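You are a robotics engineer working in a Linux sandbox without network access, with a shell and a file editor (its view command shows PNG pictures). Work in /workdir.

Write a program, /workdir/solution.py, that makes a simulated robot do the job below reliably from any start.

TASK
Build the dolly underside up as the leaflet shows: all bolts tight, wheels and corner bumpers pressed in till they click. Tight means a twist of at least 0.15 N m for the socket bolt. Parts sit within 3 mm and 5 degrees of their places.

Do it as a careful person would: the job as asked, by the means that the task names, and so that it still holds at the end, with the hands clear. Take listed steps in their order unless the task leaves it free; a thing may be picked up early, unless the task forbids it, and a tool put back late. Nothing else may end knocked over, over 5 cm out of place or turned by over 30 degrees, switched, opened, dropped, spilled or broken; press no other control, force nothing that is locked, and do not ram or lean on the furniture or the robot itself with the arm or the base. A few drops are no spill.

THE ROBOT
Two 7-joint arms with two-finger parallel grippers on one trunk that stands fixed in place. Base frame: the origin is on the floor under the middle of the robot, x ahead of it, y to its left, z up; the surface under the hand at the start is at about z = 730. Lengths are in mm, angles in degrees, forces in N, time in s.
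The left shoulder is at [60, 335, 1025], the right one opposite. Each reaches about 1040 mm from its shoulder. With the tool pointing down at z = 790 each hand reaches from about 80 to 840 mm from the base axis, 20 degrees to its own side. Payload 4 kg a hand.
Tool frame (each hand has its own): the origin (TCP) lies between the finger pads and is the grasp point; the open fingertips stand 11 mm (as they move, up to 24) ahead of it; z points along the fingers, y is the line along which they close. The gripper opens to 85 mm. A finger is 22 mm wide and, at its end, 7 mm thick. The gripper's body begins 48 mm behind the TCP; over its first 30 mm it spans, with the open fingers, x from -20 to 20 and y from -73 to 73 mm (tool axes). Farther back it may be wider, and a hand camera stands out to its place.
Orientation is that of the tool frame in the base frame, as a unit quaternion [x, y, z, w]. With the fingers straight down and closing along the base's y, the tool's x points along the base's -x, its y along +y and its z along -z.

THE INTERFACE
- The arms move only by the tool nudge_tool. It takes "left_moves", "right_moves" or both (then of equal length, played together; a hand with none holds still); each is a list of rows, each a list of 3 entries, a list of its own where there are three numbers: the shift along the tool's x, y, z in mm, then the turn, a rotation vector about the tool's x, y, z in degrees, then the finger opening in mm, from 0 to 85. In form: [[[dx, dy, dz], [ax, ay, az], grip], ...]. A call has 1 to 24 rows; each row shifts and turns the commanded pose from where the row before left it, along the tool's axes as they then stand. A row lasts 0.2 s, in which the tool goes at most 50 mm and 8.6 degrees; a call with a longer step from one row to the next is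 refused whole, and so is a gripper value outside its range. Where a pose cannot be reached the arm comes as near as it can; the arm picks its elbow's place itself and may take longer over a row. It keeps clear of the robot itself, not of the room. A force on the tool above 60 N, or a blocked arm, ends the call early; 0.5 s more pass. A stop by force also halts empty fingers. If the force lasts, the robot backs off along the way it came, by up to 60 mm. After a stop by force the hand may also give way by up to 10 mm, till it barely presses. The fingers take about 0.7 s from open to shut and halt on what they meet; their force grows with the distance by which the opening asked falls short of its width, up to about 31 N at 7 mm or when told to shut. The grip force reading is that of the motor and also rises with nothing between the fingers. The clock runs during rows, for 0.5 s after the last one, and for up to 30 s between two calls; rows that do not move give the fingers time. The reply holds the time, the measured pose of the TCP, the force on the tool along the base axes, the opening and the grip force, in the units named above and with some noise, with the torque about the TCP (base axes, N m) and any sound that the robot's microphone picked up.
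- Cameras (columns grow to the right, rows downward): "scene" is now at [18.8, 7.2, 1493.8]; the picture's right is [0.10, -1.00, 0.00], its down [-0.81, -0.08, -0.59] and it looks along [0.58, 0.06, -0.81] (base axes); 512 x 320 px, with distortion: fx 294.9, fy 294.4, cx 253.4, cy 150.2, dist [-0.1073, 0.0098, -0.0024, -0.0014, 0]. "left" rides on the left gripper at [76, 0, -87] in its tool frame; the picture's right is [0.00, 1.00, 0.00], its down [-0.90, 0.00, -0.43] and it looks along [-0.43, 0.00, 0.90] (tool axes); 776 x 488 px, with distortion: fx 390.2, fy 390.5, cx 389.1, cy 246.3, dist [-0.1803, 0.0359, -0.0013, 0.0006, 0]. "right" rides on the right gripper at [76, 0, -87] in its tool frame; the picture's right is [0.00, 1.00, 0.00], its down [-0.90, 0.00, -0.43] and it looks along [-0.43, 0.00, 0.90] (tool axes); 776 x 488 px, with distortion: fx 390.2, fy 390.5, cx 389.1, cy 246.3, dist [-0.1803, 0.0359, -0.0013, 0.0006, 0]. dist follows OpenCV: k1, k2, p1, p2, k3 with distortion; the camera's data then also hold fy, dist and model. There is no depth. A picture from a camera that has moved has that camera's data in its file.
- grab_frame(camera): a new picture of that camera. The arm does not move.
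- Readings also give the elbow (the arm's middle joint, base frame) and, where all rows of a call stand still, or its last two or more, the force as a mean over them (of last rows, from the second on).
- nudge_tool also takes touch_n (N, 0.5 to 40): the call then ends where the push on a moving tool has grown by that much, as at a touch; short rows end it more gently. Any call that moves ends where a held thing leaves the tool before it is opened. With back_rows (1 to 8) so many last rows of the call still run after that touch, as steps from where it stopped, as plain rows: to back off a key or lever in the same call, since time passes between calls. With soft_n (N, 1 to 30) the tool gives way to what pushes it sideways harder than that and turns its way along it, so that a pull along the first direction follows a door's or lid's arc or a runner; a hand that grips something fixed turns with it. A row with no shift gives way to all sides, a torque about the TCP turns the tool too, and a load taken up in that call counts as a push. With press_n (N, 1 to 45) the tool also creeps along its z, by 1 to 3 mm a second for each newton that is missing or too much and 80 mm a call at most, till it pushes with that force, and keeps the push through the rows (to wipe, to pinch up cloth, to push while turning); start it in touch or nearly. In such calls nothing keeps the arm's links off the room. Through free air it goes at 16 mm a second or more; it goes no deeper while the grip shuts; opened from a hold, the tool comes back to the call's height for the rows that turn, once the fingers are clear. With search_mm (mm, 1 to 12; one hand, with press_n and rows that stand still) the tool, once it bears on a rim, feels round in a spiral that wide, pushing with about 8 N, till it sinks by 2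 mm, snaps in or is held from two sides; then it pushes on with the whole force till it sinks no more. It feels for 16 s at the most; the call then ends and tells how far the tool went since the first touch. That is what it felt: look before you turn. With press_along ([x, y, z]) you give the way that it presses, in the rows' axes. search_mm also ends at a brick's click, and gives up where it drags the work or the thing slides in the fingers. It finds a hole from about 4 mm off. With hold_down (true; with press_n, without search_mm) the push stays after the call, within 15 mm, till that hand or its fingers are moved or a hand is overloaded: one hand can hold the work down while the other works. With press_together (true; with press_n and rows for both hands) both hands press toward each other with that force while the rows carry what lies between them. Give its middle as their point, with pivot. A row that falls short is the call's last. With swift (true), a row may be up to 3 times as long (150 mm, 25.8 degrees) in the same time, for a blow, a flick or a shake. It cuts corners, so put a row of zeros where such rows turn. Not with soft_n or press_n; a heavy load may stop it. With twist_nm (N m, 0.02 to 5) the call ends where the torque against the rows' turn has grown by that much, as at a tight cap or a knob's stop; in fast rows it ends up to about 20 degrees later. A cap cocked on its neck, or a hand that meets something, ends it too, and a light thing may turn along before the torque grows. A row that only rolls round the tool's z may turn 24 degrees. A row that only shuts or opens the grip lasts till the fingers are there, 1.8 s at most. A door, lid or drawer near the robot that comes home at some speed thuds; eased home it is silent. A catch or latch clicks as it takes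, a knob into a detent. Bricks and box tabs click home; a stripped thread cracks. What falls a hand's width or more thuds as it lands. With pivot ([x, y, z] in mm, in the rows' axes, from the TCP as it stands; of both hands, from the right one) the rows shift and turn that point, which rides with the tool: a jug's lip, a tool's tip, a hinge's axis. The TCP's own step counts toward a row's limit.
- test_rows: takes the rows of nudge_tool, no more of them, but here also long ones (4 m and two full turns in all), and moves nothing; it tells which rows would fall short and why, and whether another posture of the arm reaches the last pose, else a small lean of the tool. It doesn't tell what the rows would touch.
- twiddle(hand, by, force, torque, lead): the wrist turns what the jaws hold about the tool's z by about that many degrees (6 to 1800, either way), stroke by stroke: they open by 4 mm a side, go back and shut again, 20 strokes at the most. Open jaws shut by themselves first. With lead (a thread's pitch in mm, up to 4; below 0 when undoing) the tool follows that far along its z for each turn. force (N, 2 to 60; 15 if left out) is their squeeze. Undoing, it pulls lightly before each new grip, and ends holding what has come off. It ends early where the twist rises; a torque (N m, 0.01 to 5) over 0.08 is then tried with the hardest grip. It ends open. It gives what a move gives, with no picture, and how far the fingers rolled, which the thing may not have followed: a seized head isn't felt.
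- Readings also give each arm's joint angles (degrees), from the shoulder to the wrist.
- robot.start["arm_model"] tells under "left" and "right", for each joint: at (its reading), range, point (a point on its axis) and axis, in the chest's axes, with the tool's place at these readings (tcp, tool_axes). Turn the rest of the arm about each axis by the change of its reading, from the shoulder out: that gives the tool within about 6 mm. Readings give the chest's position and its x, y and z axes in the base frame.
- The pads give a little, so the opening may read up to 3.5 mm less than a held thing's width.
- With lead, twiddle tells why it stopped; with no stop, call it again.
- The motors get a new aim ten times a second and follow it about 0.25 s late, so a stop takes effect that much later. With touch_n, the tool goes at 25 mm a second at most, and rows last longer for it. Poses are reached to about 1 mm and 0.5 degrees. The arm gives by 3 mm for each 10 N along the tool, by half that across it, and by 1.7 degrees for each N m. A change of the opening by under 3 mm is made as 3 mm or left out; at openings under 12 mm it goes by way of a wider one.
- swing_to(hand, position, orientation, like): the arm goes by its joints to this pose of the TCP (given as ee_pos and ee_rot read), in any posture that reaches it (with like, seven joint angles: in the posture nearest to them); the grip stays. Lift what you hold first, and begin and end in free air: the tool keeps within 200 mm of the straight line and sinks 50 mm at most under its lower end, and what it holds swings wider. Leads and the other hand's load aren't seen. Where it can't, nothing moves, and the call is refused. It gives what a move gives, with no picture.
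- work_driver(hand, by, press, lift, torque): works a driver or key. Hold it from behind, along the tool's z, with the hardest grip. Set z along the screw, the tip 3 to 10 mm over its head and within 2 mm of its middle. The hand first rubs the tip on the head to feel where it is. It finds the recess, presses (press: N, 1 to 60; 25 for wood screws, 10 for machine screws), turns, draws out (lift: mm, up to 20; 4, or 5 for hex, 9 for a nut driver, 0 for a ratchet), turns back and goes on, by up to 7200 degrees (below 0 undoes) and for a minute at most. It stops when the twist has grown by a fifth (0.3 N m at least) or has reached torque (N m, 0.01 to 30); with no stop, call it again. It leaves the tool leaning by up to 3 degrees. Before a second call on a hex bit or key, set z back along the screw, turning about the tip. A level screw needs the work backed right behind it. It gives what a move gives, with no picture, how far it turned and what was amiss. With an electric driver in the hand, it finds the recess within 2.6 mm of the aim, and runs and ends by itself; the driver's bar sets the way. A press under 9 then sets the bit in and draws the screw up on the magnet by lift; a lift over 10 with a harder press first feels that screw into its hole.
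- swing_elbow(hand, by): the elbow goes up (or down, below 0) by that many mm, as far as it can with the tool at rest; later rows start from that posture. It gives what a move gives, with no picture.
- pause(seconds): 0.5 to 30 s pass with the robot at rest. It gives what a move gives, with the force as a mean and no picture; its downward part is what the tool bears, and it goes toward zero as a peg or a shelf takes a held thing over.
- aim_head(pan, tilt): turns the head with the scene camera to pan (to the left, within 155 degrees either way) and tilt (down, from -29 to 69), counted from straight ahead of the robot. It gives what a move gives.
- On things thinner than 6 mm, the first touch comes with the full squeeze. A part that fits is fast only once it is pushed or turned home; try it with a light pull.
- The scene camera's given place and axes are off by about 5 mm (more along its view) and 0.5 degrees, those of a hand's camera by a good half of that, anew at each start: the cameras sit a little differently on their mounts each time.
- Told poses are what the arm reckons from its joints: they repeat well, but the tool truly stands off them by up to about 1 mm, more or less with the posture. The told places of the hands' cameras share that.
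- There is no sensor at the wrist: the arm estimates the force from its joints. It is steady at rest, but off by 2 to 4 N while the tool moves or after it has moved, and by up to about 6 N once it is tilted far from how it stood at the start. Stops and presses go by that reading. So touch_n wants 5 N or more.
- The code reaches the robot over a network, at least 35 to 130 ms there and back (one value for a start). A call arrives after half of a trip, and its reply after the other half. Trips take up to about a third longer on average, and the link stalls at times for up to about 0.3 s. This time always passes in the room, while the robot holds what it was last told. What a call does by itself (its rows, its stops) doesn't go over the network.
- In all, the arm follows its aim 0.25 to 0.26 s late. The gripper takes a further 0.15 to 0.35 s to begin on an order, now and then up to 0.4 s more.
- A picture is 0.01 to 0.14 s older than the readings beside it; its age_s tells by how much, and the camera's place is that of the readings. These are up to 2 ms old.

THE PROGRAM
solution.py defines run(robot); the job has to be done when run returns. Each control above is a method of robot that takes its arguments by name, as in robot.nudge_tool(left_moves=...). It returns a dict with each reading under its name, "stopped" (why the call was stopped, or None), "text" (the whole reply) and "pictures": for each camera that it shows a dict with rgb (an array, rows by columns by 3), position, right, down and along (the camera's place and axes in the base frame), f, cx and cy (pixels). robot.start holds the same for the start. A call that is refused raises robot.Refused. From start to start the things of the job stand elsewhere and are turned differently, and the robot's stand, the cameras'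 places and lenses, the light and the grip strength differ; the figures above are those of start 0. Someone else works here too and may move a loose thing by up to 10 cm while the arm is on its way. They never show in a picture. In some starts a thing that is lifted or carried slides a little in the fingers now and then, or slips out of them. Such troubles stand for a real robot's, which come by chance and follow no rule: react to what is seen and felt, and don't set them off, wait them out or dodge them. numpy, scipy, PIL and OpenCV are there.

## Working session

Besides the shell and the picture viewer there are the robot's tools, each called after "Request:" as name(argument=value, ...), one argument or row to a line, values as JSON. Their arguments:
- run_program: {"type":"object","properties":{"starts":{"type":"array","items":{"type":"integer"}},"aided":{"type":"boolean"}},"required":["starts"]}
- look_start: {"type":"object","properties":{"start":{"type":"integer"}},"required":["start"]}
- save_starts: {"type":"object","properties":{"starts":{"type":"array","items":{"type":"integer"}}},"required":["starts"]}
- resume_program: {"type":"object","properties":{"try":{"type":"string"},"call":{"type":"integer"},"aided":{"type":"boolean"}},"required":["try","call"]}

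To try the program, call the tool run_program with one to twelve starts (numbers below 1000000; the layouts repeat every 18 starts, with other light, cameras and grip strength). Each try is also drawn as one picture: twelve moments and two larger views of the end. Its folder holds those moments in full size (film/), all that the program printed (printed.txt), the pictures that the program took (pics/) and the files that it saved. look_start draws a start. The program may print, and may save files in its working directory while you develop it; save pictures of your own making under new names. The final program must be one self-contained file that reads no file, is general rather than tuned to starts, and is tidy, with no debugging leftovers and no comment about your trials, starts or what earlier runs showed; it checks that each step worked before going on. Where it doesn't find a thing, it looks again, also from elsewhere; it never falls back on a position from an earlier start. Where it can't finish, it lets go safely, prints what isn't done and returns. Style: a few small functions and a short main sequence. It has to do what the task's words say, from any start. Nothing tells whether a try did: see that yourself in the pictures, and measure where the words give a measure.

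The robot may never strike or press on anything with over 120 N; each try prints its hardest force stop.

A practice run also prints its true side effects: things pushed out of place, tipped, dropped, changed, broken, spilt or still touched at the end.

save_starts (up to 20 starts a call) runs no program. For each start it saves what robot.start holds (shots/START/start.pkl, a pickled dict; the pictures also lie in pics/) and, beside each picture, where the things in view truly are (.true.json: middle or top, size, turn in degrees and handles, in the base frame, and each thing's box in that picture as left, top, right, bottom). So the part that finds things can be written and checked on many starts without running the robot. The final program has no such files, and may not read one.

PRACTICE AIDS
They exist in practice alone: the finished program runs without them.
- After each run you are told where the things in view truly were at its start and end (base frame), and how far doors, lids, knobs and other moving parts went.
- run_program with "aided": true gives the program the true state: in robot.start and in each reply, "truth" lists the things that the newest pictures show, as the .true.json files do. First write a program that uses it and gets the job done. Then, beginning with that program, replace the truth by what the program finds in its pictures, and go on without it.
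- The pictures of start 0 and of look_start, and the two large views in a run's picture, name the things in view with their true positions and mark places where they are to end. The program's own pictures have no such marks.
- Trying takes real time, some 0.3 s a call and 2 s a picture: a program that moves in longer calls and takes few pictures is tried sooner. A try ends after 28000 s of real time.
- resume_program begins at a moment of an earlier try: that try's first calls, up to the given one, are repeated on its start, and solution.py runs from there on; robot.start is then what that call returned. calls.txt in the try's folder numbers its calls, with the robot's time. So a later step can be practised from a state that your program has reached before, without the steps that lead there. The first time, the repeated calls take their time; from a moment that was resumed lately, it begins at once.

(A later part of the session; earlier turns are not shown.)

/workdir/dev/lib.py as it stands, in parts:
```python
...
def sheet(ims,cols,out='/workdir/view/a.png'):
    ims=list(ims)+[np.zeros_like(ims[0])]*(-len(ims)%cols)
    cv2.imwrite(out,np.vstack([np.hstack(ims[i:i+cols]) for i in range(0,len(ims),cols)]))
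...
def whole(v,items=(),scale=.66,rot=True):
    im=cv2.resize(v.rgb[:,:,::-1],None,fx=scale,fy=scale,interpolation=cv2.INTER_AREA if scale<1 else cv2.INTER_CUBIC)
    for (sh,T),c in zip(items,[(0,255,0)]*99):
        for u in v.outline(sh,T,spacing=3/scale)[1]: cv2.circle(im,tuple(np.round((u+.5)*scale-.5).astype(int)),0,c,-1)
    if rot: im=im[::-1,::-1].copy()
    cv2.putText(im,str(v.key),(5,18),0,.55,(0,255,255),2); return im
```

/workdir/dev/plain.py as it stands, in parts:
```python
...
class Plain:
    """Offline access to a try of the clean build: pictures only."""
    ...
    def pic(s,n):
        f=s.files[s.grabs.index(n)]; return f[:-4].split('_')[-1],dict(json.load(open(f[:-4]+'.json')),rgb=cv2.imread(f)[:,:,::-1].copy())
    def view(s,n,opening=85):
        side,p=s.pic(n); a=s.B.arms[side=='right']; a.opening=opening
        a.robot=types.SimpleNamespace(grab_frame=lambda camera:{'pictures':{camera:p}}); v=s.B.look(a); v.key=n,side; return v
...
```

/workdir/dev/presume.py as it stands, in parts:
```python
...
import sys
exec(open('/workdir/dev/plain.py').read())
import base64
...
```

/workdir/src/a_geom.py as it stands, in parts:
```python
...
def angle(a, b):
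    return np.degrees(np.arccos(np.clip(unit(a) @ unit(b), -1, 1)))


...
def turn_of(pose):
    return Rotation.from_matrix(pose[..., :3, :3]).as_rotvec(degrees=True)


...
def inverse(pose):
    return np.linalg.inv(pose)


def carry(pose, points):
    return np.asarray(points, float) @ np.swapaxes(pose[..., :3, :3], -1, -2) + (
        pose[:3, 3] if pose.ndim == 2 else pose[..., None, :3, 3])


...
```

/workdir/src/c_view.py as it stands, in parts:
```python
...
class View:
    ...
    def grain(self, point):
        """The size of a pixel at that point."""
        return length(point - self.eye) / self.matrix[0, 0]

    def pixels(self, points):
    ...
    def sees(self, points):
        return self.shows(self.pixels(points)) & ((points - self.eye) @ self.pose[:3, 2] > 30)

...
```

Request:
run_program(
  starts=[98,99,100,101,102,103,104,105,106,107,108,109],
)

```text
start 98: the program ran to its end; ended at 1785 s after 706 calls; force stops 0; side effects: none; picture: runs/035_start98/film.png
truly, at the start (base frame, mm): castor fork middle [460.0, 327.0, 764.0], turned 2.0 degrees; castor fork middle [440.0, 464.0, 764.0], turned 6.0 degrees; castor fork middle [648.0, 366.0, 764.0], turned -96.0 degrees; castor fork middle [769.0, 365.0, 764.0], turned 33.0 degrees; socket bolt middle [501.0, 91.0, 747.0], turned 166.0 degrees; castor wheel middle [610.0, 546.0, 759.0], turned -170.0 degrees; corner bumper middle [475.0, -68.0, 750.0], turned 79.0 degrees; socket bolt middle [484.0, -309.0, 747.0], turned -85.0 degrees; castor wheel middle [479.0, 202.0, 759.0], turned -53.0 degrees; corner bumper middle [437.0, -233.0, 750.0], turned -154.0 degrees; socket bolt middle [444.0, 138.0, 747.0], turned -6.0 degrees; castor wheel middle [792.0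, 462.0, 754.0], turned 66.0 degrees; corner bumper middle [485.0, -153.0, 750.0], turned -176.0 degrees; socket bolt middle [446.0, 97.0, 747.0], turned 140.0 degrees; castor wheel middle [693.0, 544.0, 759.0], turned 98.0 degrees; corner bumper middle [685.0, -319.0, 750.0], turned 180.0 degrees
truly, at the end (base frame, mm): castor fork middle [579.0, 13.0, 777.0], turned 90.0 degrees; castor fork middle [579.0, 186.0, 777.0], turned -90.0 degrees; castor fork middle [695.0, 13.0, 777.0], turned 90.0 degrees; castor fork middle [695.0, 185.0, 777.0], turned -90.0 degrees; socket bolt middle [578.0, 159.0, 756.0], turned -71.0 degrees; castor wheel middle [695.0, 204.0, 789.0], turned 90.0 degrees; corner bumper middle [734.0, -43.0, 768.0], turned -105.0 degrees; castor wheel middle [579.0, 205.0, 789.0], turned 90.0 degrees; corner bumper middle [538.0, 243.0, 768.0], turned -90.0 degrees; castor wheel middle [695.0, -6.0, 789.0], turned -90.0 degrees; corner bumper middle [734.0, 243.0, 768.0], turned 2.0 degrees; castor wheel middle [579.0, -6.0, 789.0], turned -90.0 degrees; corner bumper middle [538.0, -43.0, 768.0], turned 101.0 degrees
The dolly is built.

start 99: the program ran to its end; ended at 1781 s after 706 calls; force stops 0; side effects: none; picture: runs/035_start99/film.png
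truly, at the start (base frame, mm): castor fork middle [619.0, 335.0, 764.0], turned 44.0 degrees; castor fork middle [471.0, 446.0, 764.0], turned 89.0 degrees; castor fork middle [709.0, 398.0, 764.0], turned -90.0 degrees; castor fork middle [856.0, 375.0, 759.0], turned -10.0 degrees; socket bolt middle [560.0, -286.0, 747.0], turned 62.0 degrees; castor wheel middle [513.0, 560.0, 749.0], turned -155.0 degrees; corner bumper middle [735.0, -334.0, 750.0], turned 8.0 degrees; socket bolt middle [470.0, 159.0, 747.0], turned 6.0 degrees; castor wheel middle [637.0, 560.0, 749.0], turned -113.0 degrees; corner bumper middle [680.0, -300.0, 750.0], turned -13.0 degrees; socket bolt middle [539.0, -177.0, 747.0], turned -72.0 degrees; castor wheel middle [475.0, 294.0, 759.0], turned 45.0 degrees; corner bumper middle [485.0, -211.0, 750.0], turned -101.0 degrees; socket bolt middle [758.0, -281.0, 747.0], turned 121.0 degrees; castor wheel middle [842.0, 455.0, 754.0], turned 108.0 degrees; corner bumper middle [488.0, -57.0, 750.0], turned 112.0 degrees
truly, at the end (base frame, mm): castor fork middle [745.0, 187.0, 777.0], turned -90.0 degrees; castor fork middle [745.0, 14.0, 777.0], turned 90.0 degrees; castor fork middle [628.0, 14.0, 777.0], turned 90.0 degrees; castor fork middle [629.0, 186.0, 777.0], turned -90.0 degrees; socket bolt middle [628.0, 41.0, 756.0], turned 149.0 degrees; castor wheel middle [629.0, 205.0, 789.0], turned -90.0 degrees; corner bumper middle [588.0, 243.0, 768.0], turned 56.0 degrees; socket bolt middle [744.0, 159.0, 756.0], turned 177.0 degrees; castor wheel middle [745.0, 206.0, 789.0], turned -89.0 degrees; corner bumper middle [589.0, -43.0, 768.0], turned -106.0 degrees; socket bolt middle [744.0, 41.0, 756.0], turned 139.0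 degrees; castor wheel middle [628.0, -5.0, 789.0], turned -90.0 degrees; corner bumper middle [784.0, 243.0, 768.0], turned 17.0 degrees; castor wheel middle [745.0, -5.0, 789.0], turned -90.0 degrees; corner bumper middle [785.0, -43.0, 768.0], turned 48.0 degrees
The dolly is built.

start 100: the program ran to its end; ended at 2165 s after 833 calls; force stops 0; side effects: none; picture: runs/035_start100/film.png
truly, at the start (base frame, mm): castor fork middle [447.0, 343.0, 764.0], turned -90.0 degrees; castor fork middle [529.0, 336.0, 764.0], turned 97.0 degrees; castor fork middle [647.0, 268.0, 764.0], turned 145.0 degrees; castor fork middle [653.0, 357.0, 764.0], turned -166.0 degrees; socket bolt middle [497.0, -338.0, 747.0], turned -38.0 degrees; castor wheel middle [778.0, 482.0, 759.0], turned 37.0 degrees; corner bumper middle [479.0, -198.0, 750.0], turned -171.0 degrees; socket bolt middle [447.0, -307.0, 747.0], turned 30.0 degrees; castor wheel middle [659.0, 513.0, 753.0], turned 117.0 degrees; corner bumper middle [493.0, -399.0, 750.0], turned -47.0 degrees; socket bolt middle [462.0, -337.0, 747.0], turned 69.0 degrees; castor wheel middle [588.0, 513.0, 753.0], turned -27.0 degrees; corner bumper middle [667.0, -378.0, 750.0], turned 133.0 degrees; socket bolt middle [602.0, -252.0, 747.0], turned -64.0 degrees; castor wheel middle [757.0, 406.0, 759.0], turned -104.0 degrees; corner bumper middle [471.0, -265.0, 750.0], turned -97.0 degrees
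truly, at the end (base frame, mm): castor fork middle [578.0, 136.0, 777.0], turned -90.0 degrees; castor fork middle [695.0, 136.0, 777.0], turned -90.0 degrees; castor fork middle [578.0, -36.0, 777.0], turned 90.0 degrees; castor fork middle [694.0, -36.0, 777.0], turned 90.0 degrees; castor wheel middle [694.0, -55.0, 789.0], turned 91.0 degrees; corner bumper middle [734.0, 193.0, 768.0], turned -174.0 degrees; castor wheel middle [578.0, 155.0, 789.0], turned -91.0 degrees; corner bumper middle [734.0, -93.0, 768.0], turned -166.0 degrees; socket bolt middle [578.0, 109.0, 756.0], turned -79.0 degrees; castor wheel middle [578.0, -55.0, 789.0], turned 90.0 degrees; corner bumper middle [538.0, -93.0, 768.0], turned 85.0 degrees; castor wheel middle [695.0, 155.0, 789.0], turned 90.0 degrees; corner bumper middle [538.0, 193.0, 768.0], turned 44.0 degrees
bumper at corner (-1, -1): stopped in row 7 (right hand): the held thing left the tool; the commanded pose is now the measured one
The dolly is built.

start 101: the program ran to its end; ended at 2069 s after 912 calls; force stops 0; side effects: none; picture: runs/035_start101/film.png
truly, at the start (base frame, mm): castor fork middle [340.0, 366.0, 764.0], turned -90.0 degrees; castor fork middle [419.0, 384.0, 764.0], turned -77.0 degrees; castor fork middle [498.0, 366.0, 764.0], turned -96.0 degrees; castor fork middle [582.0, 400.0, 764.0], turned 138.0 degrees; socket bolt middle [347.0, 21.0, 747.0], turned 28.0 degrees; castor wheel middle [279.0, 257.0, 759.0], turned -21.0 degrees; corner bumper middle [342.0, -301.0, 750.0], turned -128.0 degrees; socket bolt middle [282.0, 86.0, 747.0], turned -108.0 degrees; castor wheel middle [335.0, 189.0, 759.0], turned 77.0 degrees; corner bumper middle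 [490.0, -266.0, 750.0], turned 156.0 degrees; socket bolt middle [311.0, -126.0, 747.0], turned 15.0 degrees; castor wheel middle [284.0, 474.0, 759.0], turned 120.0 degrees; corner bumper middle [296.0, -70.0, 750.0], turned -173.0 degrees; socket bolt middle [283.0, -284.0, 747.0], turned 62.0 degrees; castor wheel middle [454.0, 548.0, 759.0], turned -90.0 degrees; corner bumper middle [302.0, -180.0, 750.0], turned 179.0 degrees
truly, at the end (base frame, mm): castor fork middle [428.0, 186.0, 777.0], turned -90.0 degrees; castor fork middle [544.0, 185.0, 777.0], turned -90.0 degrees; castor fork middle [543.0, 13.0, 777.0], turned 90.0 degrees; castor fork middle [427.0, 14.0, 777.0], turned 90.0 degrees; castor wheel middle [427.0, -5.0, 789.0], turned -90.0 degrees; corner bumper middle [388.0, 243.0, 768.0], turned 172.0 degrees; socket bolt middle [544.0, 159.0, 756.0], turned -153.0 degrees; castor wheel middle [544.0, 204.0, 789.0], turned -91.0 degrees; corner bumper middle [387.0, -43.0, 768.0], turned -166.0 degrees; socket bolt middle [544.0, 41.0, 756.0], turned 72.0 degrees; castor wheel middle [428.0, 205.0, 789.0], turned -90.0 degrees; corner bumper middle [584.0, 242.0, 768.0], turned -74.0 degrees; socket bolt middle [428.0, 159.0, 756.0], turned -83.0 degrees; castor wheel middle [543.0, -6.0, 789.0], turned 90.0 degrees; corner bumper middle [583.0, -44.0, 768.0], turned -86.0 degrees; hex key middle [580.0, -135.0, 805.0], turned -90.0 degrees
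fork at corner (1, 1): stopped in row 6 (left hand): the held thing left the tool; the commanded pose is now the measured one
fork at corner (-1, -1): the fork is not where it was
bolt at corner (-1, -1): the part did not come up
The dolly is built.

start 102: the program ran to its end; ended at 1726 s after 692 calls; force stops 0; side effects: none; picture: runs/035_start102/film.png
truly, at the start (base frame, mm): castor fork middle [292.0, 311.0, 764.0], turned 142.0 degrees; castor fork middle [414.0, 568.0, 758.0], turned 180.0 degrees; castor fork middle [498.0, 366.0, 764.0], turned -96.0 degrees; castor fork middle [672.0, 377.0, 758.0], turned 41.0 degrees; socket bolt middle [371.0, -80.0, 747.0], turned 26.0 degrees; castor wheel middle [299.0, 200.0, 759.0], turned 126.0 degrees; corner bumper middle [291.0, -244.0, 750.0], turned -130.0 degrees; socket bolt middle [412.0, -341.0, 747.0], turned 126.0 degrees; castor wheel middle [403.0, 418.0, 759.0], turned -75.0 degrees; corner bumper middle [297.0, -160.0, 750.0], turned -135.0 degrees; socket bolt middle [281.0, -88.0, 747.0], turned 7.0 degrees; castor wheel middle [503.0, 563.0, 753.0], turned -141.0 degrees; corner bumper middle [477.0, -335.0, 750.0], turned -45.0 degrees; socket bolt middle [422.0, -179.0, 747.0], turned 150.0 degrees; castor wheel middle [624.0, 525.0, 759.0], turned 83.0 degrees; corner bumper middle [431.0, -263.0, 750.0], turned 28.0 degrees
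truly, at the end (base frame, mm): castor fork middle [428.0, 13.0, 777.0], turned 90.0 degrees; castor fork middle [428.0, 186.0, 777.0], turned -90.0 degrees; castor fork middle [543.0, 13.0, 777.0], turned 90.0 degrees; castor fork middle [544.0, 185.0, 777.0], turned -90.0 degrees; socket bolt middle [428.0, 41.0, 756.0], turned 66.0 degrees; castor wheel middle [544.0, 204.0, 789.0], turned 90.0 degrees; corner bumper middle [584.0, 242.0, 768.0], turned -76.0 degrees; castor wheel middle [428.0, -6.0, 789.0], turned -89.0 degrees; corner bumper middle [584.0, -44.0, 768.0], turned -61.0 degrees; socket bolt middle [544.0, 159.0, 756.0], turned -152.0 degrees; castor wheel middle [543.0, -6.0, 789.0], turned -90.0 degrees; corner bumper middle [388.0, -43.0, 768.0], turned 33.0 degrees; socket bolt middle [544.0, 41.0, 756.0], turned 38.0 degrees; castor wheel middle [428.0, 205.0, 789.0], turned 90.0 degrees; corner bumper middle [388.0, 243.0, 768.0], turned 62.0 degrees; hex key middle [580.0, -135.0, 805.0], turned -90.0 degrees
The dolly is built.

start 103: the program ran to its end; ended at 2028 s after 1003 calls; force stops 0; side effects: none; picture: runs/035_start103/film.png
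truly, at the start (base frame, mm): castor fork middle [512.0, 425.0, 764.0], turned -25.0 degrees; castor fork middle [395.0, 258.0, 764.0], turned -110.0 degrees; castor fork middle [598.0, 366.0, 764.0], turned -96.0 degrees; castor fork middle [732.0, 357.0, 764.0], turned -13.0 degrees; socket bolt middle [469.0, -335.0, 747.0], turned 40.0 degrees; castor wheel middle [396.0, 562.0, 754.0], turned 7.0 degrees; corner bumper middle [510.0, -179.0, 750.0], turned -5.0 degrees; socket bolt middle [641.0, -299.0, 747.0], turned 62.0 degrees; castor wheel middle [727.0, 449.0, 759.0], turned -155.0 degrees; corner bumper middle [414.0, -91.0, 750.0], turned 51.0 degrees; socket bolt middle [429.0, 75.0, 747.0], turned 69.0 degrees; castor wheel middle [391.0, 475.0, 759.0], turned -99.0 degrees; corner bumper middle [408.0, -219.0, 750.0], turned -84.0 degrees; socket bolt middle [642.0, -246.0, 747.0], turned 28.0 degrees; castor wheel middle [477.0, 560.0, 749.0], turned 172.0 degrees; corner bumper middle [414.0, -331.0, 750.0], turned -117.0 degrees
truly, at the end (base frame, mm): castor fork middle [644.0, 186.0, 777.0], turned -90.0 degrees; castor fork middle [528.0, 187.0, 777.0], turned -90.0 degrees; castor fork middle [643.0, 14.0, 777.0], turned 90.0 degrees; castor fork middle [527.0, 15.0, 777.0], turned 90.0 degrees; socket bolt middle [644.0, 160.0, 756.0], turned 174.0 degrees; castor wheel middle [397.0, 561.0, 748.0], turned 11.0 degrees; corner bumper middle [510.0, -179.0, 750.0], turned -5.0 degrees; socket bolt middle [652.0, -62.0, 747.0], turned 38.0 degrees; castor wheel middle [727.0, 449.0, 759.0], turned -155.0 degrees; corner bumper middle [414.0, -91.0, 750.0], turned 51.0 degrees; socket bolt middle [644.0, 42.0, 756.0], turned 72.0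 degrees; castor wheel middle [391.0, 475.0, 759.0], turned -99.0 degrees; corner bumper middle [408.0, -219.0, 750.0], turned -84.0 degrees; socket bolt middle [528.0, 42.0, 756.0], turned 114.0 degrees; castor wheel middle [477.0, 563.0, 748.0], turned 172.0 degrees; corner bumper middle [414.0, -331.0, 750.0], turned -117.0 degrees
fork at corner (1, 1): stopped in row 5 (left hand): the held thing left the tool; the commanded pose is now the measured one
bolt at corner (1, 1): stopped in row 16 (right hand): the held thing left the tool; the commanded pose is now the measured one
bolt at corner (-1, 1): no bolt can be got at
bolt at corner (-1, 1): no bolt can be got at
bolt at corner (-1, 1): no bolt can be got at
bolt at corner (-1, 1): no bolt can be got at
bolt at corner (-1, 1): no bolt can be got at
bolt at corner (-1, 1): no bolt can be got at
bolt at corner (-1, 1): no bolt can be got at
bolt at corner (-1, 1): no bolt can be got at
Not done: bolt at corner (-1, 1), wheel at corner (1, -1), wheel at corner (1, 1), wheel at corner (-1, -1), wheel at corner (-1, 1), bumper at corner (1, -1), bumper at corner (1, 1), bumper at corner (-1, -1), bumper at corner (-1, 1)

start 104: the program ran to its end; ended at 2266 s after 1061 calls; force stops 0; side effects: none; picture: runs/035_start104/film.png
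truly, at the start (base frame, mm): castor fork middle [447.0, 270.0, 764.0], turned 2.0 degrees; castor fork middle [367.0, 101.0, 764.0], turned -123.0 degrees; castor fork middle [548.0, 316.0, 764.0], turned -96.0 degrees; castor fork middle [652.0, 334.0, 764.0], turned 81.0 degrees; socket bolt middle [388.0, -254.0, 747.0], turned 76.0 degrees; castor wheel middle [391.0, 475.0, 759.0], turned 170.0 degrees; corner bumper middle [467.0, -406.0, 748.0], turned -95.0 degrees; socket bolt middle [368.0, -346.0, 747.0], turned 32.0 degrees; castor wheel middle [366.0, 206.0, 759.0], turned 77.0 degrees; corner bumper middle [326.0, -77.0, 750.0], turned -13.0 degrees; socket bolt middle [418.0, -275.0, 747.0], turned -49.0 degrees; castor wheel middle [466.0, 376.0, 759.0], turned -41.0 degrees; corner bumper middle [519.0, -399.0, 750.0], turned 86.0 degrees; socket bolt middle [330.0, -306.0, 747.0], turned 45.0 degrees; castor wheel middle [480.0, 489.0, 759.0], turned -127.0 degrees; corner bumper middle [342.0, -147.0, 750.0], turned -37.0 degrees
truly, at the end (base frame, mm): castor fork middle [595.0, 135.0, 777.0], turned -90.0 degrees; castor fork middle [478.0, -37.0, 777.0], turned 90.0 degrees; castor fork middle [593.0, -37.0, 777.0], turned 90.0 degrees; castor fork middle [479.0, 135.0, 777.0], turned -90.0 degrees; castor wheel middle [479.0, 154.0, 789.0], turned -90.0 degrees; corner bumper middle [438.0, 193.0, 768.0], turned -83.0 degrees; castor wheel middle [593.0, -56.0, 789.0], turned 90.0 degrees; corner bumper middle [634.0, 192.0, 768.0], turned 32.0 degrees; socket bolt middle [478.0, -9.0, 756.0], turned 53.0 degrees; castor wheel middle [478.0, -56.0, 789.0], turned -90.0 degrees; corner bumper middle [634.0, -94.0, 768.0], turned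 28.0 degrees; socket bolt middle [594.0, -10.0, 756.0], turned 85.0 degrees; castor wheel middle [595.0, 154.0, 789.0], turned 89.0 degrees; corner bumper middle [438.0, -93.0, 768.0], turned -2.0 degrees; hex key middle [631.0, -185.0, 805.0], turned -90.0 degrees
fork at corner (-1, 1): the fork is not where it was
bolt at corner (1, 1): stopped in row 17 (left hand): the held thing left the tool; the commanded pose is now the measured one
bolt at corner (1, 1): the bolt has shifted too far in the hand
bolt at corner (-1, -1): stopped in row 6 (left hand): the held thing left the tool; the commanded pose is now the measured one
The dolly is built.

start 105: the program ran to its end; ended at 1804 s after 715 calls; force stops 0; side effects: none; picture: runs/035_start105/film.png
truly, at the start (base frame, mm): castor fork middle [347.0, 354.0, 764.0], turned 176.0 degrees; castor fork middle [451.0, 407.0, 764.0], turned 41.0 degrees; castor fork middle [548.0, 366.0, 764.0], turned -96.0 degrees; castor fork middle [649.0, 391.0, 764.0], turned -97.0 degrees; socket bolt middle [378.0, -336.0, 747.0], turned 47.0 degrees; castor wheel middle [357.0, 461.0, 759.0], turned 45.0 degrees; corner bumper middle [478.0, -205.0, 750.0], turned 37.0 degrees; socket bolt middle [388.0, 63.0, 747.0], turned -16.0 degrees; castor wheel middle [613.0, 560.0, 749.0], turned 43.0 degrees; corner bumper middle [377.0, 9.0, 750.0], turned -72.0 degrees; socket bolt middle [357.0, -38.0, 747.0], turned -166.0 degrees; castor wheel middle [371.0, 563.0, 753.0], turned 160.0 degrees; corner bumper middle [366.0, -177.0, 750.0], turned -156.0 degrees; socket bolt middle [483.0, -85.0, 747.0], turned 1.0 degrees; castor wheel middle [466.0, 318.0, 759.0], turned -172.0 degrees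; corner bumper middle [349.0, -116.0, 750.0], turned -125.0 degrees
truly, at the end (base frame, mm): castor fork middle [479.0, 186.0, 777.0], turned -90.0 degrees; castor fork middle [478.0, 14.0, 777.0], turned 90.0 degrees; castor fork middle [594.0, 187.0, 777.0], turned -90.0 degrees; castor fork middle [594.0, 14.0, 777.0], turned 90.0 degrees; castor wheel middle [479.0, 205.0, 789.0], turned 90.0 degrees; corner bumper middle [634.0, -43.0, 768.0], turned -134.0 degrees; socket bolt middle [478.0, 41.0, 756.0], turned 148.0 degrees; castor wheel middle [594.0, 206.0, 789.0], turned 90.0 degrees; corner bumper middle [438.0, 243.0, 768.0], turned 45.0 degrees; socket bolt middle [594.0, 41.0, 756.0], turned 119.0 degrees; castor wheel middle [594.0, -5.0, 789.0], turned -90.0 degrees; corner bumper middle [634.0, 243.0, 768.0], turned -21.0 degrees; socket bolt middle [478.0, 159.0, 756.0], turned -50.0 degrees; castor wheel middle [478.0, -5.0, 789.0], turned 90.0 degrees; corner bumper middle [438.0, -43.0, 768.0], turned 44.0 degrees
The dolly is built.

start 106: the program ran to its end; ended at 1752 s after 697 calls; force stops 0; side effects: none; picture: runs/035_start106/film.png
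truly, at the start (base frame, mm): castor fork middle [328.0, 342.0, 764.0], turned 38.0 degrees; castor fork middle [275.0, 171.0, 764.0], turned -87.0 degrees; castor fork middle [683.0, 426.0, 752.0], turned -19.0 degrees; castor fork middle [553.0, 401.0, 764.0], turned 97.0 degrees; socket bolt middle [318.0, -259.0, 747.0], turned 68.0 degrees; castor wheel middle [279.0, 517.0, 759.0], turned 81.0 degrees; corner bumper middle [353.0, -165.0, 750.0], turned -172.0 degrees; socket bolt middle [296.0, 39.0, 747.0], turned 134.0 degrees; castor wheel middle [457.0, 560.0, 749.0], turned -168.0 degrees; corner bumper middle [313.0, -316.0, 750.0], turned -156.0 degrees; socket bolt middle [276.0, 0.0, 747.0], turned 4.0 degrees; castor wheel middle [565.0, 486.0, 759.0], turned -142.0 degrees; corner bumper middle [540.0, -291.0, 750.0], turned -32.0 degrees; socket bolt middle [417.0, -315.0, 747.0], turned -4.0 degrees; castor wheel middle [320.0, 439.0, 759.0], turned -138.0 degrees; corner bumper middle [378.0, -234.0, 750.0], turned -75.0 degrees
truly, at the end (base frame, mm): castor fork middle [429.0, 186.0, 777.0], turned -90.0 degrees; castor fork middle [428.0, 14.0, 777.0], turned 90.0 degrees; castor fork middle [545.0, 185.0, 777.0], turned -90.0 degrees; castor fork middle [544.0, 13.0, 777.0], turned 90.0 degrees; socket bolt middle [428.0, 41.0, 756.0], turned 65.0 degrees; castor wheel middle [428.0, -5.0, 789.0], turned 90.0 degrees; corner bumper middle [388.0, -43.0, 768.0], turned 150.0 degrees; socket bolt middle [544.0, 158.0, 756.0], turned 178.0 degrees; castor wheel middle [545.0, 204.0, 789.0], turned 90.0 degrees; corner bumper middle [388.0, 243.0, 768.0], turned 170.0 degrees; castor wheel middle [544.0, -6.0, 789.0], turned -90.0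 degrees; corner bumper middle [584.0, -44.0, 768.0], turned -87.0 degrees; socket bolt middle [428.0, 159.0, 756.0], turned -80.0 degrees; castor wheel middle [429.0, 205.0, 789.0], turned -90.0 degrees; corner bumper middle [584.0, 242.0, 768.0], turned -59.0 degrees; hex key middle [581.0, -135.0, 805.0], turned -90.0 degrees
The dolly is built.

start 107: the program ran to its end; ended at 2905 s after 1384 calls; force stops 0; side effects: none; picture: runs/035_start107/film.png
truly, at the start (base frame, mm): castor fork middle [339.0, 464.0, 761.0], turned 68.0 degrees; castor fork middle [473.0, 266.0, 764.0], turned -82.0 degrees; castor fork middle [548.0, 266.0, 764.0], turned -96.0 degrees; castor fork middle [695.0, 251.0, 761.0], turned -10.0 degrees; socket bolt middle [306.0, -90.0, 742.0], turned 174.0 degrees; castor wheel middle [332.0, 158.0, 759.0], turned -13.0 degrees; corner bumper middle [422.0, -458.0, 746.0], turned 62.0 degrees; socket bolt middle [491.0, -182.0, 747.0], turned 1.0 degrees; castor wheel middle [332.0, 367.0, 759.0], turned 178.0 degrees; corner bumper middle [550.0, -460.0, 746.0], turned 8.0 degrees; socket bolt middle [363.0, -230.0, 747.0], turned 36.0 degrees; castor wheel middle [546.0, 430.0, 759.0], turned 83.0 degrees; corner bumper middle [344.0, -331.0, 750.0], turned -71.0 degrees; socket bolt middle [370.0, -389.0, 747.0], turned -94.0 degrees; castor wheel middle [655.0, 362.0, 759.0], turned -49.0 degrees; corner bumper middle [348.0, -162.0, 750.0], turned 18.0 degrees
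truly, at the end (base frame, mm): castor fork middle [478.0, 86.0, 777.0], turned -90.0 degrees; castor fork middle [593.0, 86.0, 777.0], turned -90.0 degrees; castor fork middle [594.0, -86.0, 777.0], turned 90.0 degrees; castor fork middle [477.0, -86.0, 777.0], turned 90.0 degrees; socket bolt middle [594.0, -59.0, 756.0], turned 78.0 degrees; castor wheel middle [594.0, -105.0, 789.0], turned -90.0 degrees; corner bumper middle [423.0, -459.0, 746.0], turned 62.0 degrees; socket bolt middle [477.0, 59.0, 756.0], turned -74.0 degrees; castor wheel middle [593.0, 105.0, 789.0], turned 90.0 degrees; corner bumper middle [550.0, -461.0, 745.0], turned 9.0 degrees; socket bolt middle [478.0, -59.0, 756.0], turned 24.0 degrees; corner bumper middle [345.0, -331.0, 750.0], turned -71.0 degrees; socket bolt middle [593.0, 59.0, 756.0], turned -123.0 degrees; castor wheel middle [477.0, -105.0, 789.0], turned 90.0 degrees; corner bumper middle [348.0, -162.0, 750.0], turned 18.0 degrees; hex key middle [630.0, -235.0, 805.0], turned -90.0 degrees
wheel at corner (1, 1): stopped in row 15 (left hand): the held thing left the tool; the commanded pose is now the measured one
wheel at corner (-1, 1): no wheel can be got at
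wheel at corner (-1, 1): no wheel can be got at
wheel at corner (-1, 1): no wheel can be got at
wheel at corner (-1, 1): no wheel can be got at
wheel at corner (-1, 1): no wheel can be got at
wheel at corner (-1, 1): no wheel can be got at
wheel at corner (-1, 1): no wheel can be got at
wheel at corner (-1, 1): no wheel can be got at
Not done: wheel at corner (-1, 1), bumper at corner (1, -1), bumper at corner (1, 1), bumper at corner (-1, -1), bumper at corner (-1, 1)

start 108: the program ran to its end; ended at 1875 s after 786 calls; force stops 0; side effects: none; picture: runs/035_start108/film.png
truly, at the start (base frame, mm): castor fork middle [415.0, 92.0, 764.0], turned 24.0 degrees; castor fork middle [373.0, 207.0, 764.0], turned -92.0 degrees; castor fork middle [680.0, 336.0, 764.0], turned -165.0 degrees; castor fork middle [773.0, 322.0, 752.0], turned 87.0 degrees; socket bolt middle [509.0, -406.0, 741.0], turned -141.0 degrees; castor wheel middle [692.0, 465.0, 759.0], turned 12.0 degrees; corner bumper middle [385.0, -217.0, 750.0], turned 158.0 degrees; socket bolt middle [503.0, -329.0, 747.0], turned 99.0 degrees; castor wheel middle [518.0, 484.0, 759.0], turned 113.0 degrees; corner bumper middle [382.0, -31.0, 750.0], turned -10.0 degrees; socket bolt middle [399.0, -312.0, 747.0], turned 3.0 degrees; castor wheel middle [449.0, 289.0, 759.0], turned 3.0 degrees; corner bumper middle [608.0, -296.0, 750.0], turned 159.0 degrees; socket bolt middle [443.0, -220.0, 747.0], turned 39.0 degrees; castor wheel middle [374.0, 294.0, 759.0], turned -54.0 degrees; corner bumper middle [394.0, -130.0, 750.0], turned 83.0 degrees
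truly, at the end (base frame, mm): castor fork middle [644.0, -37.0, 777.0], turned 90.0 degrees; castor fork middle [528.0, -37.0, 777.0], turned 90.0 degrees; castor fork middle [644.0, 135.0, 777.0], turned -90.0 degrees; castor fork middle [528.0, 135.0, 777.0], turned -90.0 degrees; socket bolt middle [528.0, 108.0, 756.0], turned -137.0 degrees; castor wheel middle [644.0, -56.0, 789.0], turned 90.0 degrees; corner bumper middle [488.0, -94.0, 768.0], turned 66.0 degrees; castor wheel middle [528.0, 154.0, 789.0], turned 90.0 degrees; corner bumper middle [684.0, 193.0, 768.0], turned -149.0 degrees; castor wheel middle [528.0, -56.0, 789.0], turned -91.0 degrees; corner bumper middle [684.0, -93.0, 768.0], turned 117.0 degrees; castor wheel middle [644.0, 154.0, 789.0], turned 90.0 degrees; corner bumper middle [488.0, 192.0, 768.0], turned 93.0 degrees
bolt at corner (-1, 1): the fingers closed on nothing
The dolly is built.

start 109: the program ran to its end; ended at 2265 s after 855 calls; force stops 0; side effects: none; picture: runs/035_start109/film.png
truly, at the start (base frame, mm): castor fork middle [499.0, 390.0, 764.0], turned -35.0 degrees; castor fork middle [483.0, 499.0, 764.0], turned -95.0 degrees; castor fork middle [856.0, 374.0, 752.0], turned -92.0 degrees; castor fork middle [716.0, 321.0, 764.0], turned -130.0 degrees; socket bolt middle [546.0, -201.0, 747.0], turned -22.0 degrees; castor wheel middle [469.0, 291.0, 759.0], turned -72.0 degrees; corner bumper middle [486.0, -67.0, 750.0], turned 117.0 degrees; socket bolt middle [493.0, 115.0, 747.0], turned 118.0 degrees; castor wheel middle [638.0, 523.0, 759.0], turned 49.0 degrees; corner bumper middle [647.0, -261.0, 750.0], turned 24.0 degrees; socket bolt middle [476.0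, -225.0, 747.0], turned 69.0 degrees; castor wheel middle [530.0, 217.0, 759.0], turned 77.0 degrees; corner bumper middle [682.0, -328.0, 750.0], turned 178.0 degrees; socket bolt middle [511.0, 144.0, 747.0], turned -39.0 degrees; castor wheel middle [840.0, 525.0, 749.0], turned -156.0 degrees; corner bumper middle [486.0, -1.0, 750.0], turned 62.0 degrees
truly, at the end (base frame, mm): castor fork middle [628.0, 15.0, 777.0], turned 90.0 degrees; castor fork middle [745.0, 187.0, 777.0], turned -90.0 degrees; castor fork middle [629.0, 187.0, 777.0], turned -91.0 degrees; castor fork middle [744.0, 14.0, 777.0], turned 90.0 degrees; castor wheel middle [744.0, -5.0, 789.0], turned 90.0 degrees; corner bumper middle [589.0, 244.0, 768.0], turned -153.0 degrees; socket bolt middle [628.0, 160.0, 756.0], turned 143.0 degrees; castor wheel middle [745.0, 206.0, 789.0], turned 90.0 degrees; corner bumper middle [783.0, -43.0, 768.0], turned 57.0 degrees; castor wheel middle [628.0, -4.0, 789.0], turned -90.0 degrees; corner bumper middle [587.0, -42.0, 768.0], turned 46.0 degrees; socket bolt middle [628.0, 42.0, 756.0], turned 78.0 degrees; castor wheel middle [629.0, 206.0, 789.0], turned 89.0 degrees; corner bumper middle [785.0, 243.0, 768.0], turned 1.0 degrees
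fork at corner (-1, 1): the part did not come up
The dolly is built.
```

```bash
cd /workdir; ls runs/035_start107/film runs/035_start103/film; cat > /tmp/v.py <<'EOF'
exec(open('/workdir/dev/plain.py').read())
P=Plain('035_start103','029_start85'); B=P.B; print('deck',B.deck.pose[:3,3],turn_of(B.deck.pose))
spot=np.array([652,-62,747.]); print(carry(inverse(B.deck.pose),spot))
V=[P.view(n) for n in P.grabs[-22:]]; V=[v for v in V if v.sees(spot)]; V.sort(key=lambda v:v.grain(spot))
ims=[]
for v in V[:6]:
    u,w=v.pixels(spot).astype(int); im=np.pad(v.rgb[:,:,::-1],((80,80),(80,80),(0,0)))[w:w+160,u:u+160]; im=cv2.resize(im,(400,400),interpolation=cv2.INTER_CUBIC); im=(255*(im/255.)**.7).astype(np.uint8); cv2.putText(im,str(v.key),(5,18),0,.55,(0,255,255),2); ims.append(im)
sheet(ims,3)
pickle.dump((B.deck.pose,B.leaflet.pose,[(a.lens,a.lens_error,a.mat) for a in B.arms]),open('/tmp/b103.pkl','wb'))
EOF
python /tmp/v.py
```

```text
runs/035_start103/film:
00_0s.png
01_34s.png
02_99s.png
03_165s.png
04_257s.png
05_357s.png
06_640s.png
07_903s.png
08_1239s.png
09_1529s.png
10_1814s.png
11_2028s.png

runs/035_start107/film:
00_0s.png
01_46s.png
02_127s.png
03_183s.png
04_258s.png
05_476s.png
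06_952s.png
07_1416s.png
08_1756s.png
09_2053s.png
10_2542s.png
11_2905s.png
deck [584.56 100.31 759.97] [-0.    0.15  0.15]
[  67.04 -162.49  -12.8 ]
```

View /workdir/view/a.png

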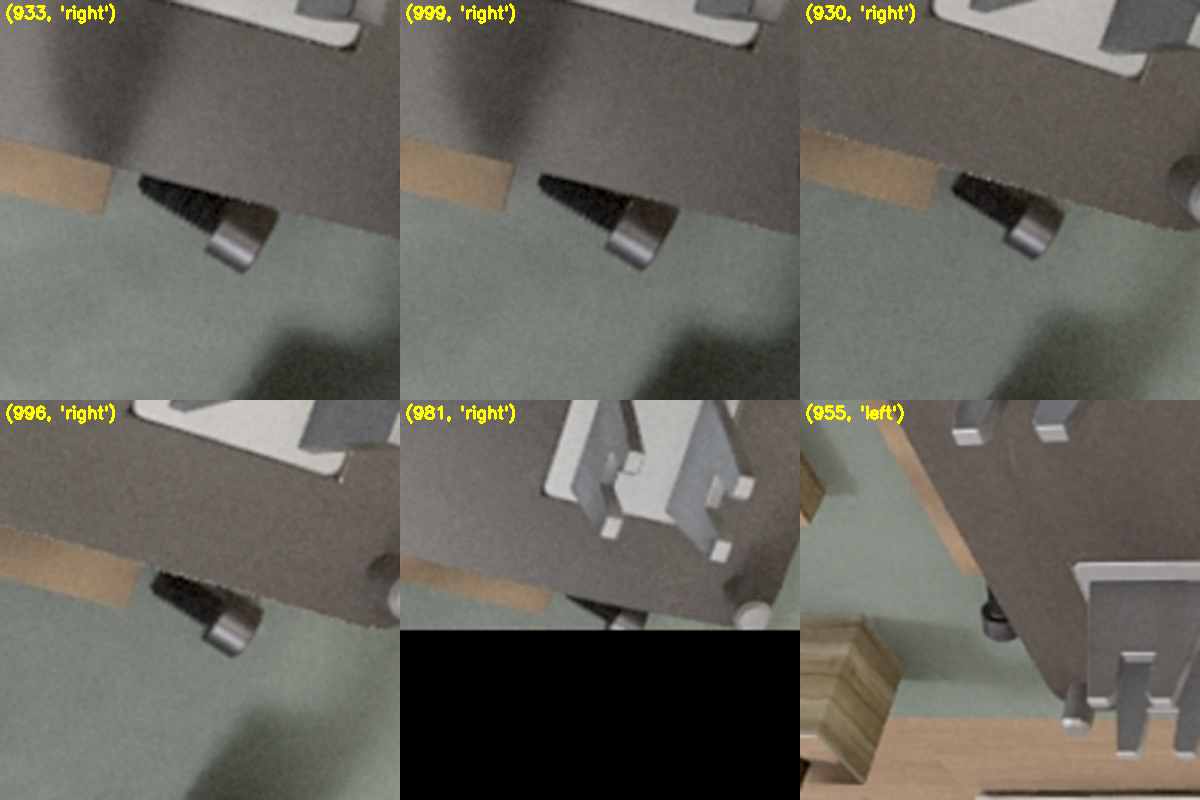

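View /workdir/runs/035_start107/film.png

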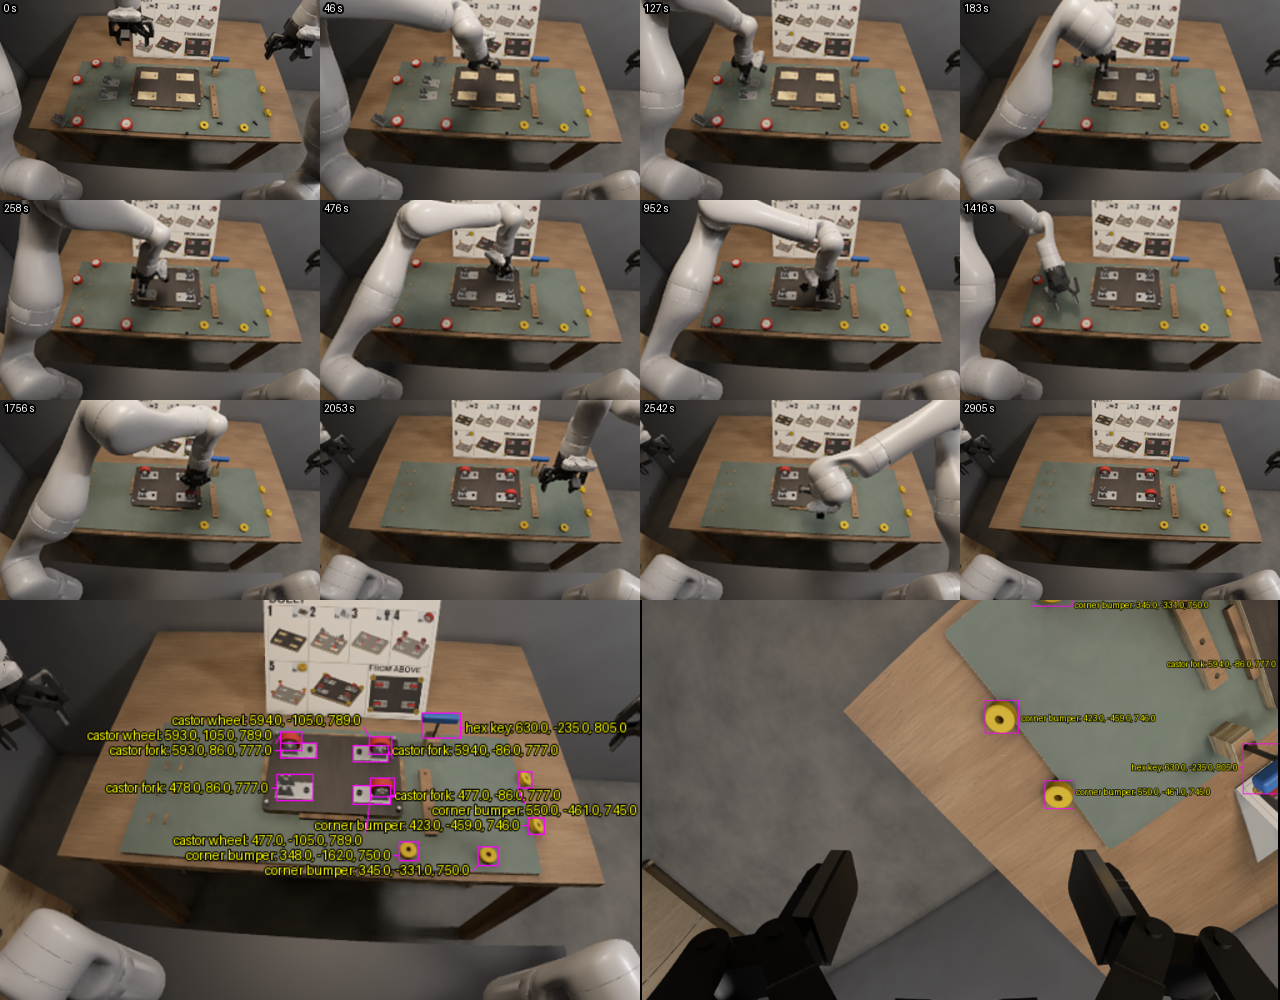

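```bash
cd /workdir; cat > /tmp/v.py <<'EOF'
exec(open('/workdir/dev/plain.py').read())
P=Plain('035_start107','029_start85'); B=P.B; print('deck',B.deck.pose[:3,3],turn_of(B.deck.pose),B.leaflet.pose[:3,3])
C=[l.split() for l in open(P.dir+'/calls.txt')]; T={int(c[0]):float(c[1]) for c in C}
ns=[n for n in P.grabs if 1395<T[n]<1600]; print([(n,T[n],P.pic(n)[0][0]) for n in ns])
V=[P.view(n) for n in ns]
for v in V[:12]: print(v.key,v.tool[:3,3],angle(v.tool[:3,2],-Z))
sheet([whole(v,scale=.4) for v in V[:30]],5)
EOF
python /tmp/v.py
```

```text
deck [535.32   0.47 760.01] [-0.06 -0.02  0.09] [734.76 -24.73 730.  ]
[(463, 1416.2, 'l'), (466, 1418.0, 'l'), (475, 1433.4, 'l'), (483, 1445.9, 'l'), (486, 1447.7, 'l'), (499, 1478.6, 'l'), (502, 1480.4, 'l'), (518, 1506.0, 'l'), (521, 1508.2, 'l'), (524, 1510.7, 'l'), (527, 1514.8, 'l'), (530, 1517.0, 'l'), (533, 1519.4, 'l'), (536, 1523.1, 'l'), (541, 1529.7, 'r'), (544, 1531.8, 'r'), (547, 1534.4, 'r'), (550, 1539.0, 'r'), (553, 1541.1, 'r'), (556, 1543.4, 'r'), (559, 1547.2, 'r'), (562, 1552.2, 'r'), (565, 1553.9, 'r'), (570, 1590.8, 'l'), (573, 1592.9, 'l'), (576, 1595.5, 'l'), (579, 1599.7, 'l')]
(463, 'left') [377.12 230.98 844.5 ] 45.411004939755614
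(466, 'left') [375.9  177.66 819.64] 45.23346223966288
(475, 'left') [ 584.92 -104.45  844.68] 45.093637201082046
(483, 'left') [ 534.83 -102.88  828.9 ] 44.555133647098444
(486, 'left') [ 509.12 -148.16  853.5 ] 44.54958399476926
(499, 'left') [472.44 532.55 820.31] 59.5277102853418
(502, 'left') [523.47 519.13 804.09] 59.63893140547511
(518, 'left') [558.47 370.55 944.27] 5.267255325053416
(521, 'left') [509.64 371.07 959.98] 4.795927039034716
(524, 'left') [453.38 419.9  929.26] 24.857522742242182
(527, 'left') [434.77 191.56 964.77] 10.011574284510372
(530, 'left') [424.71  50.11 940.13] 4.969924338856938
```

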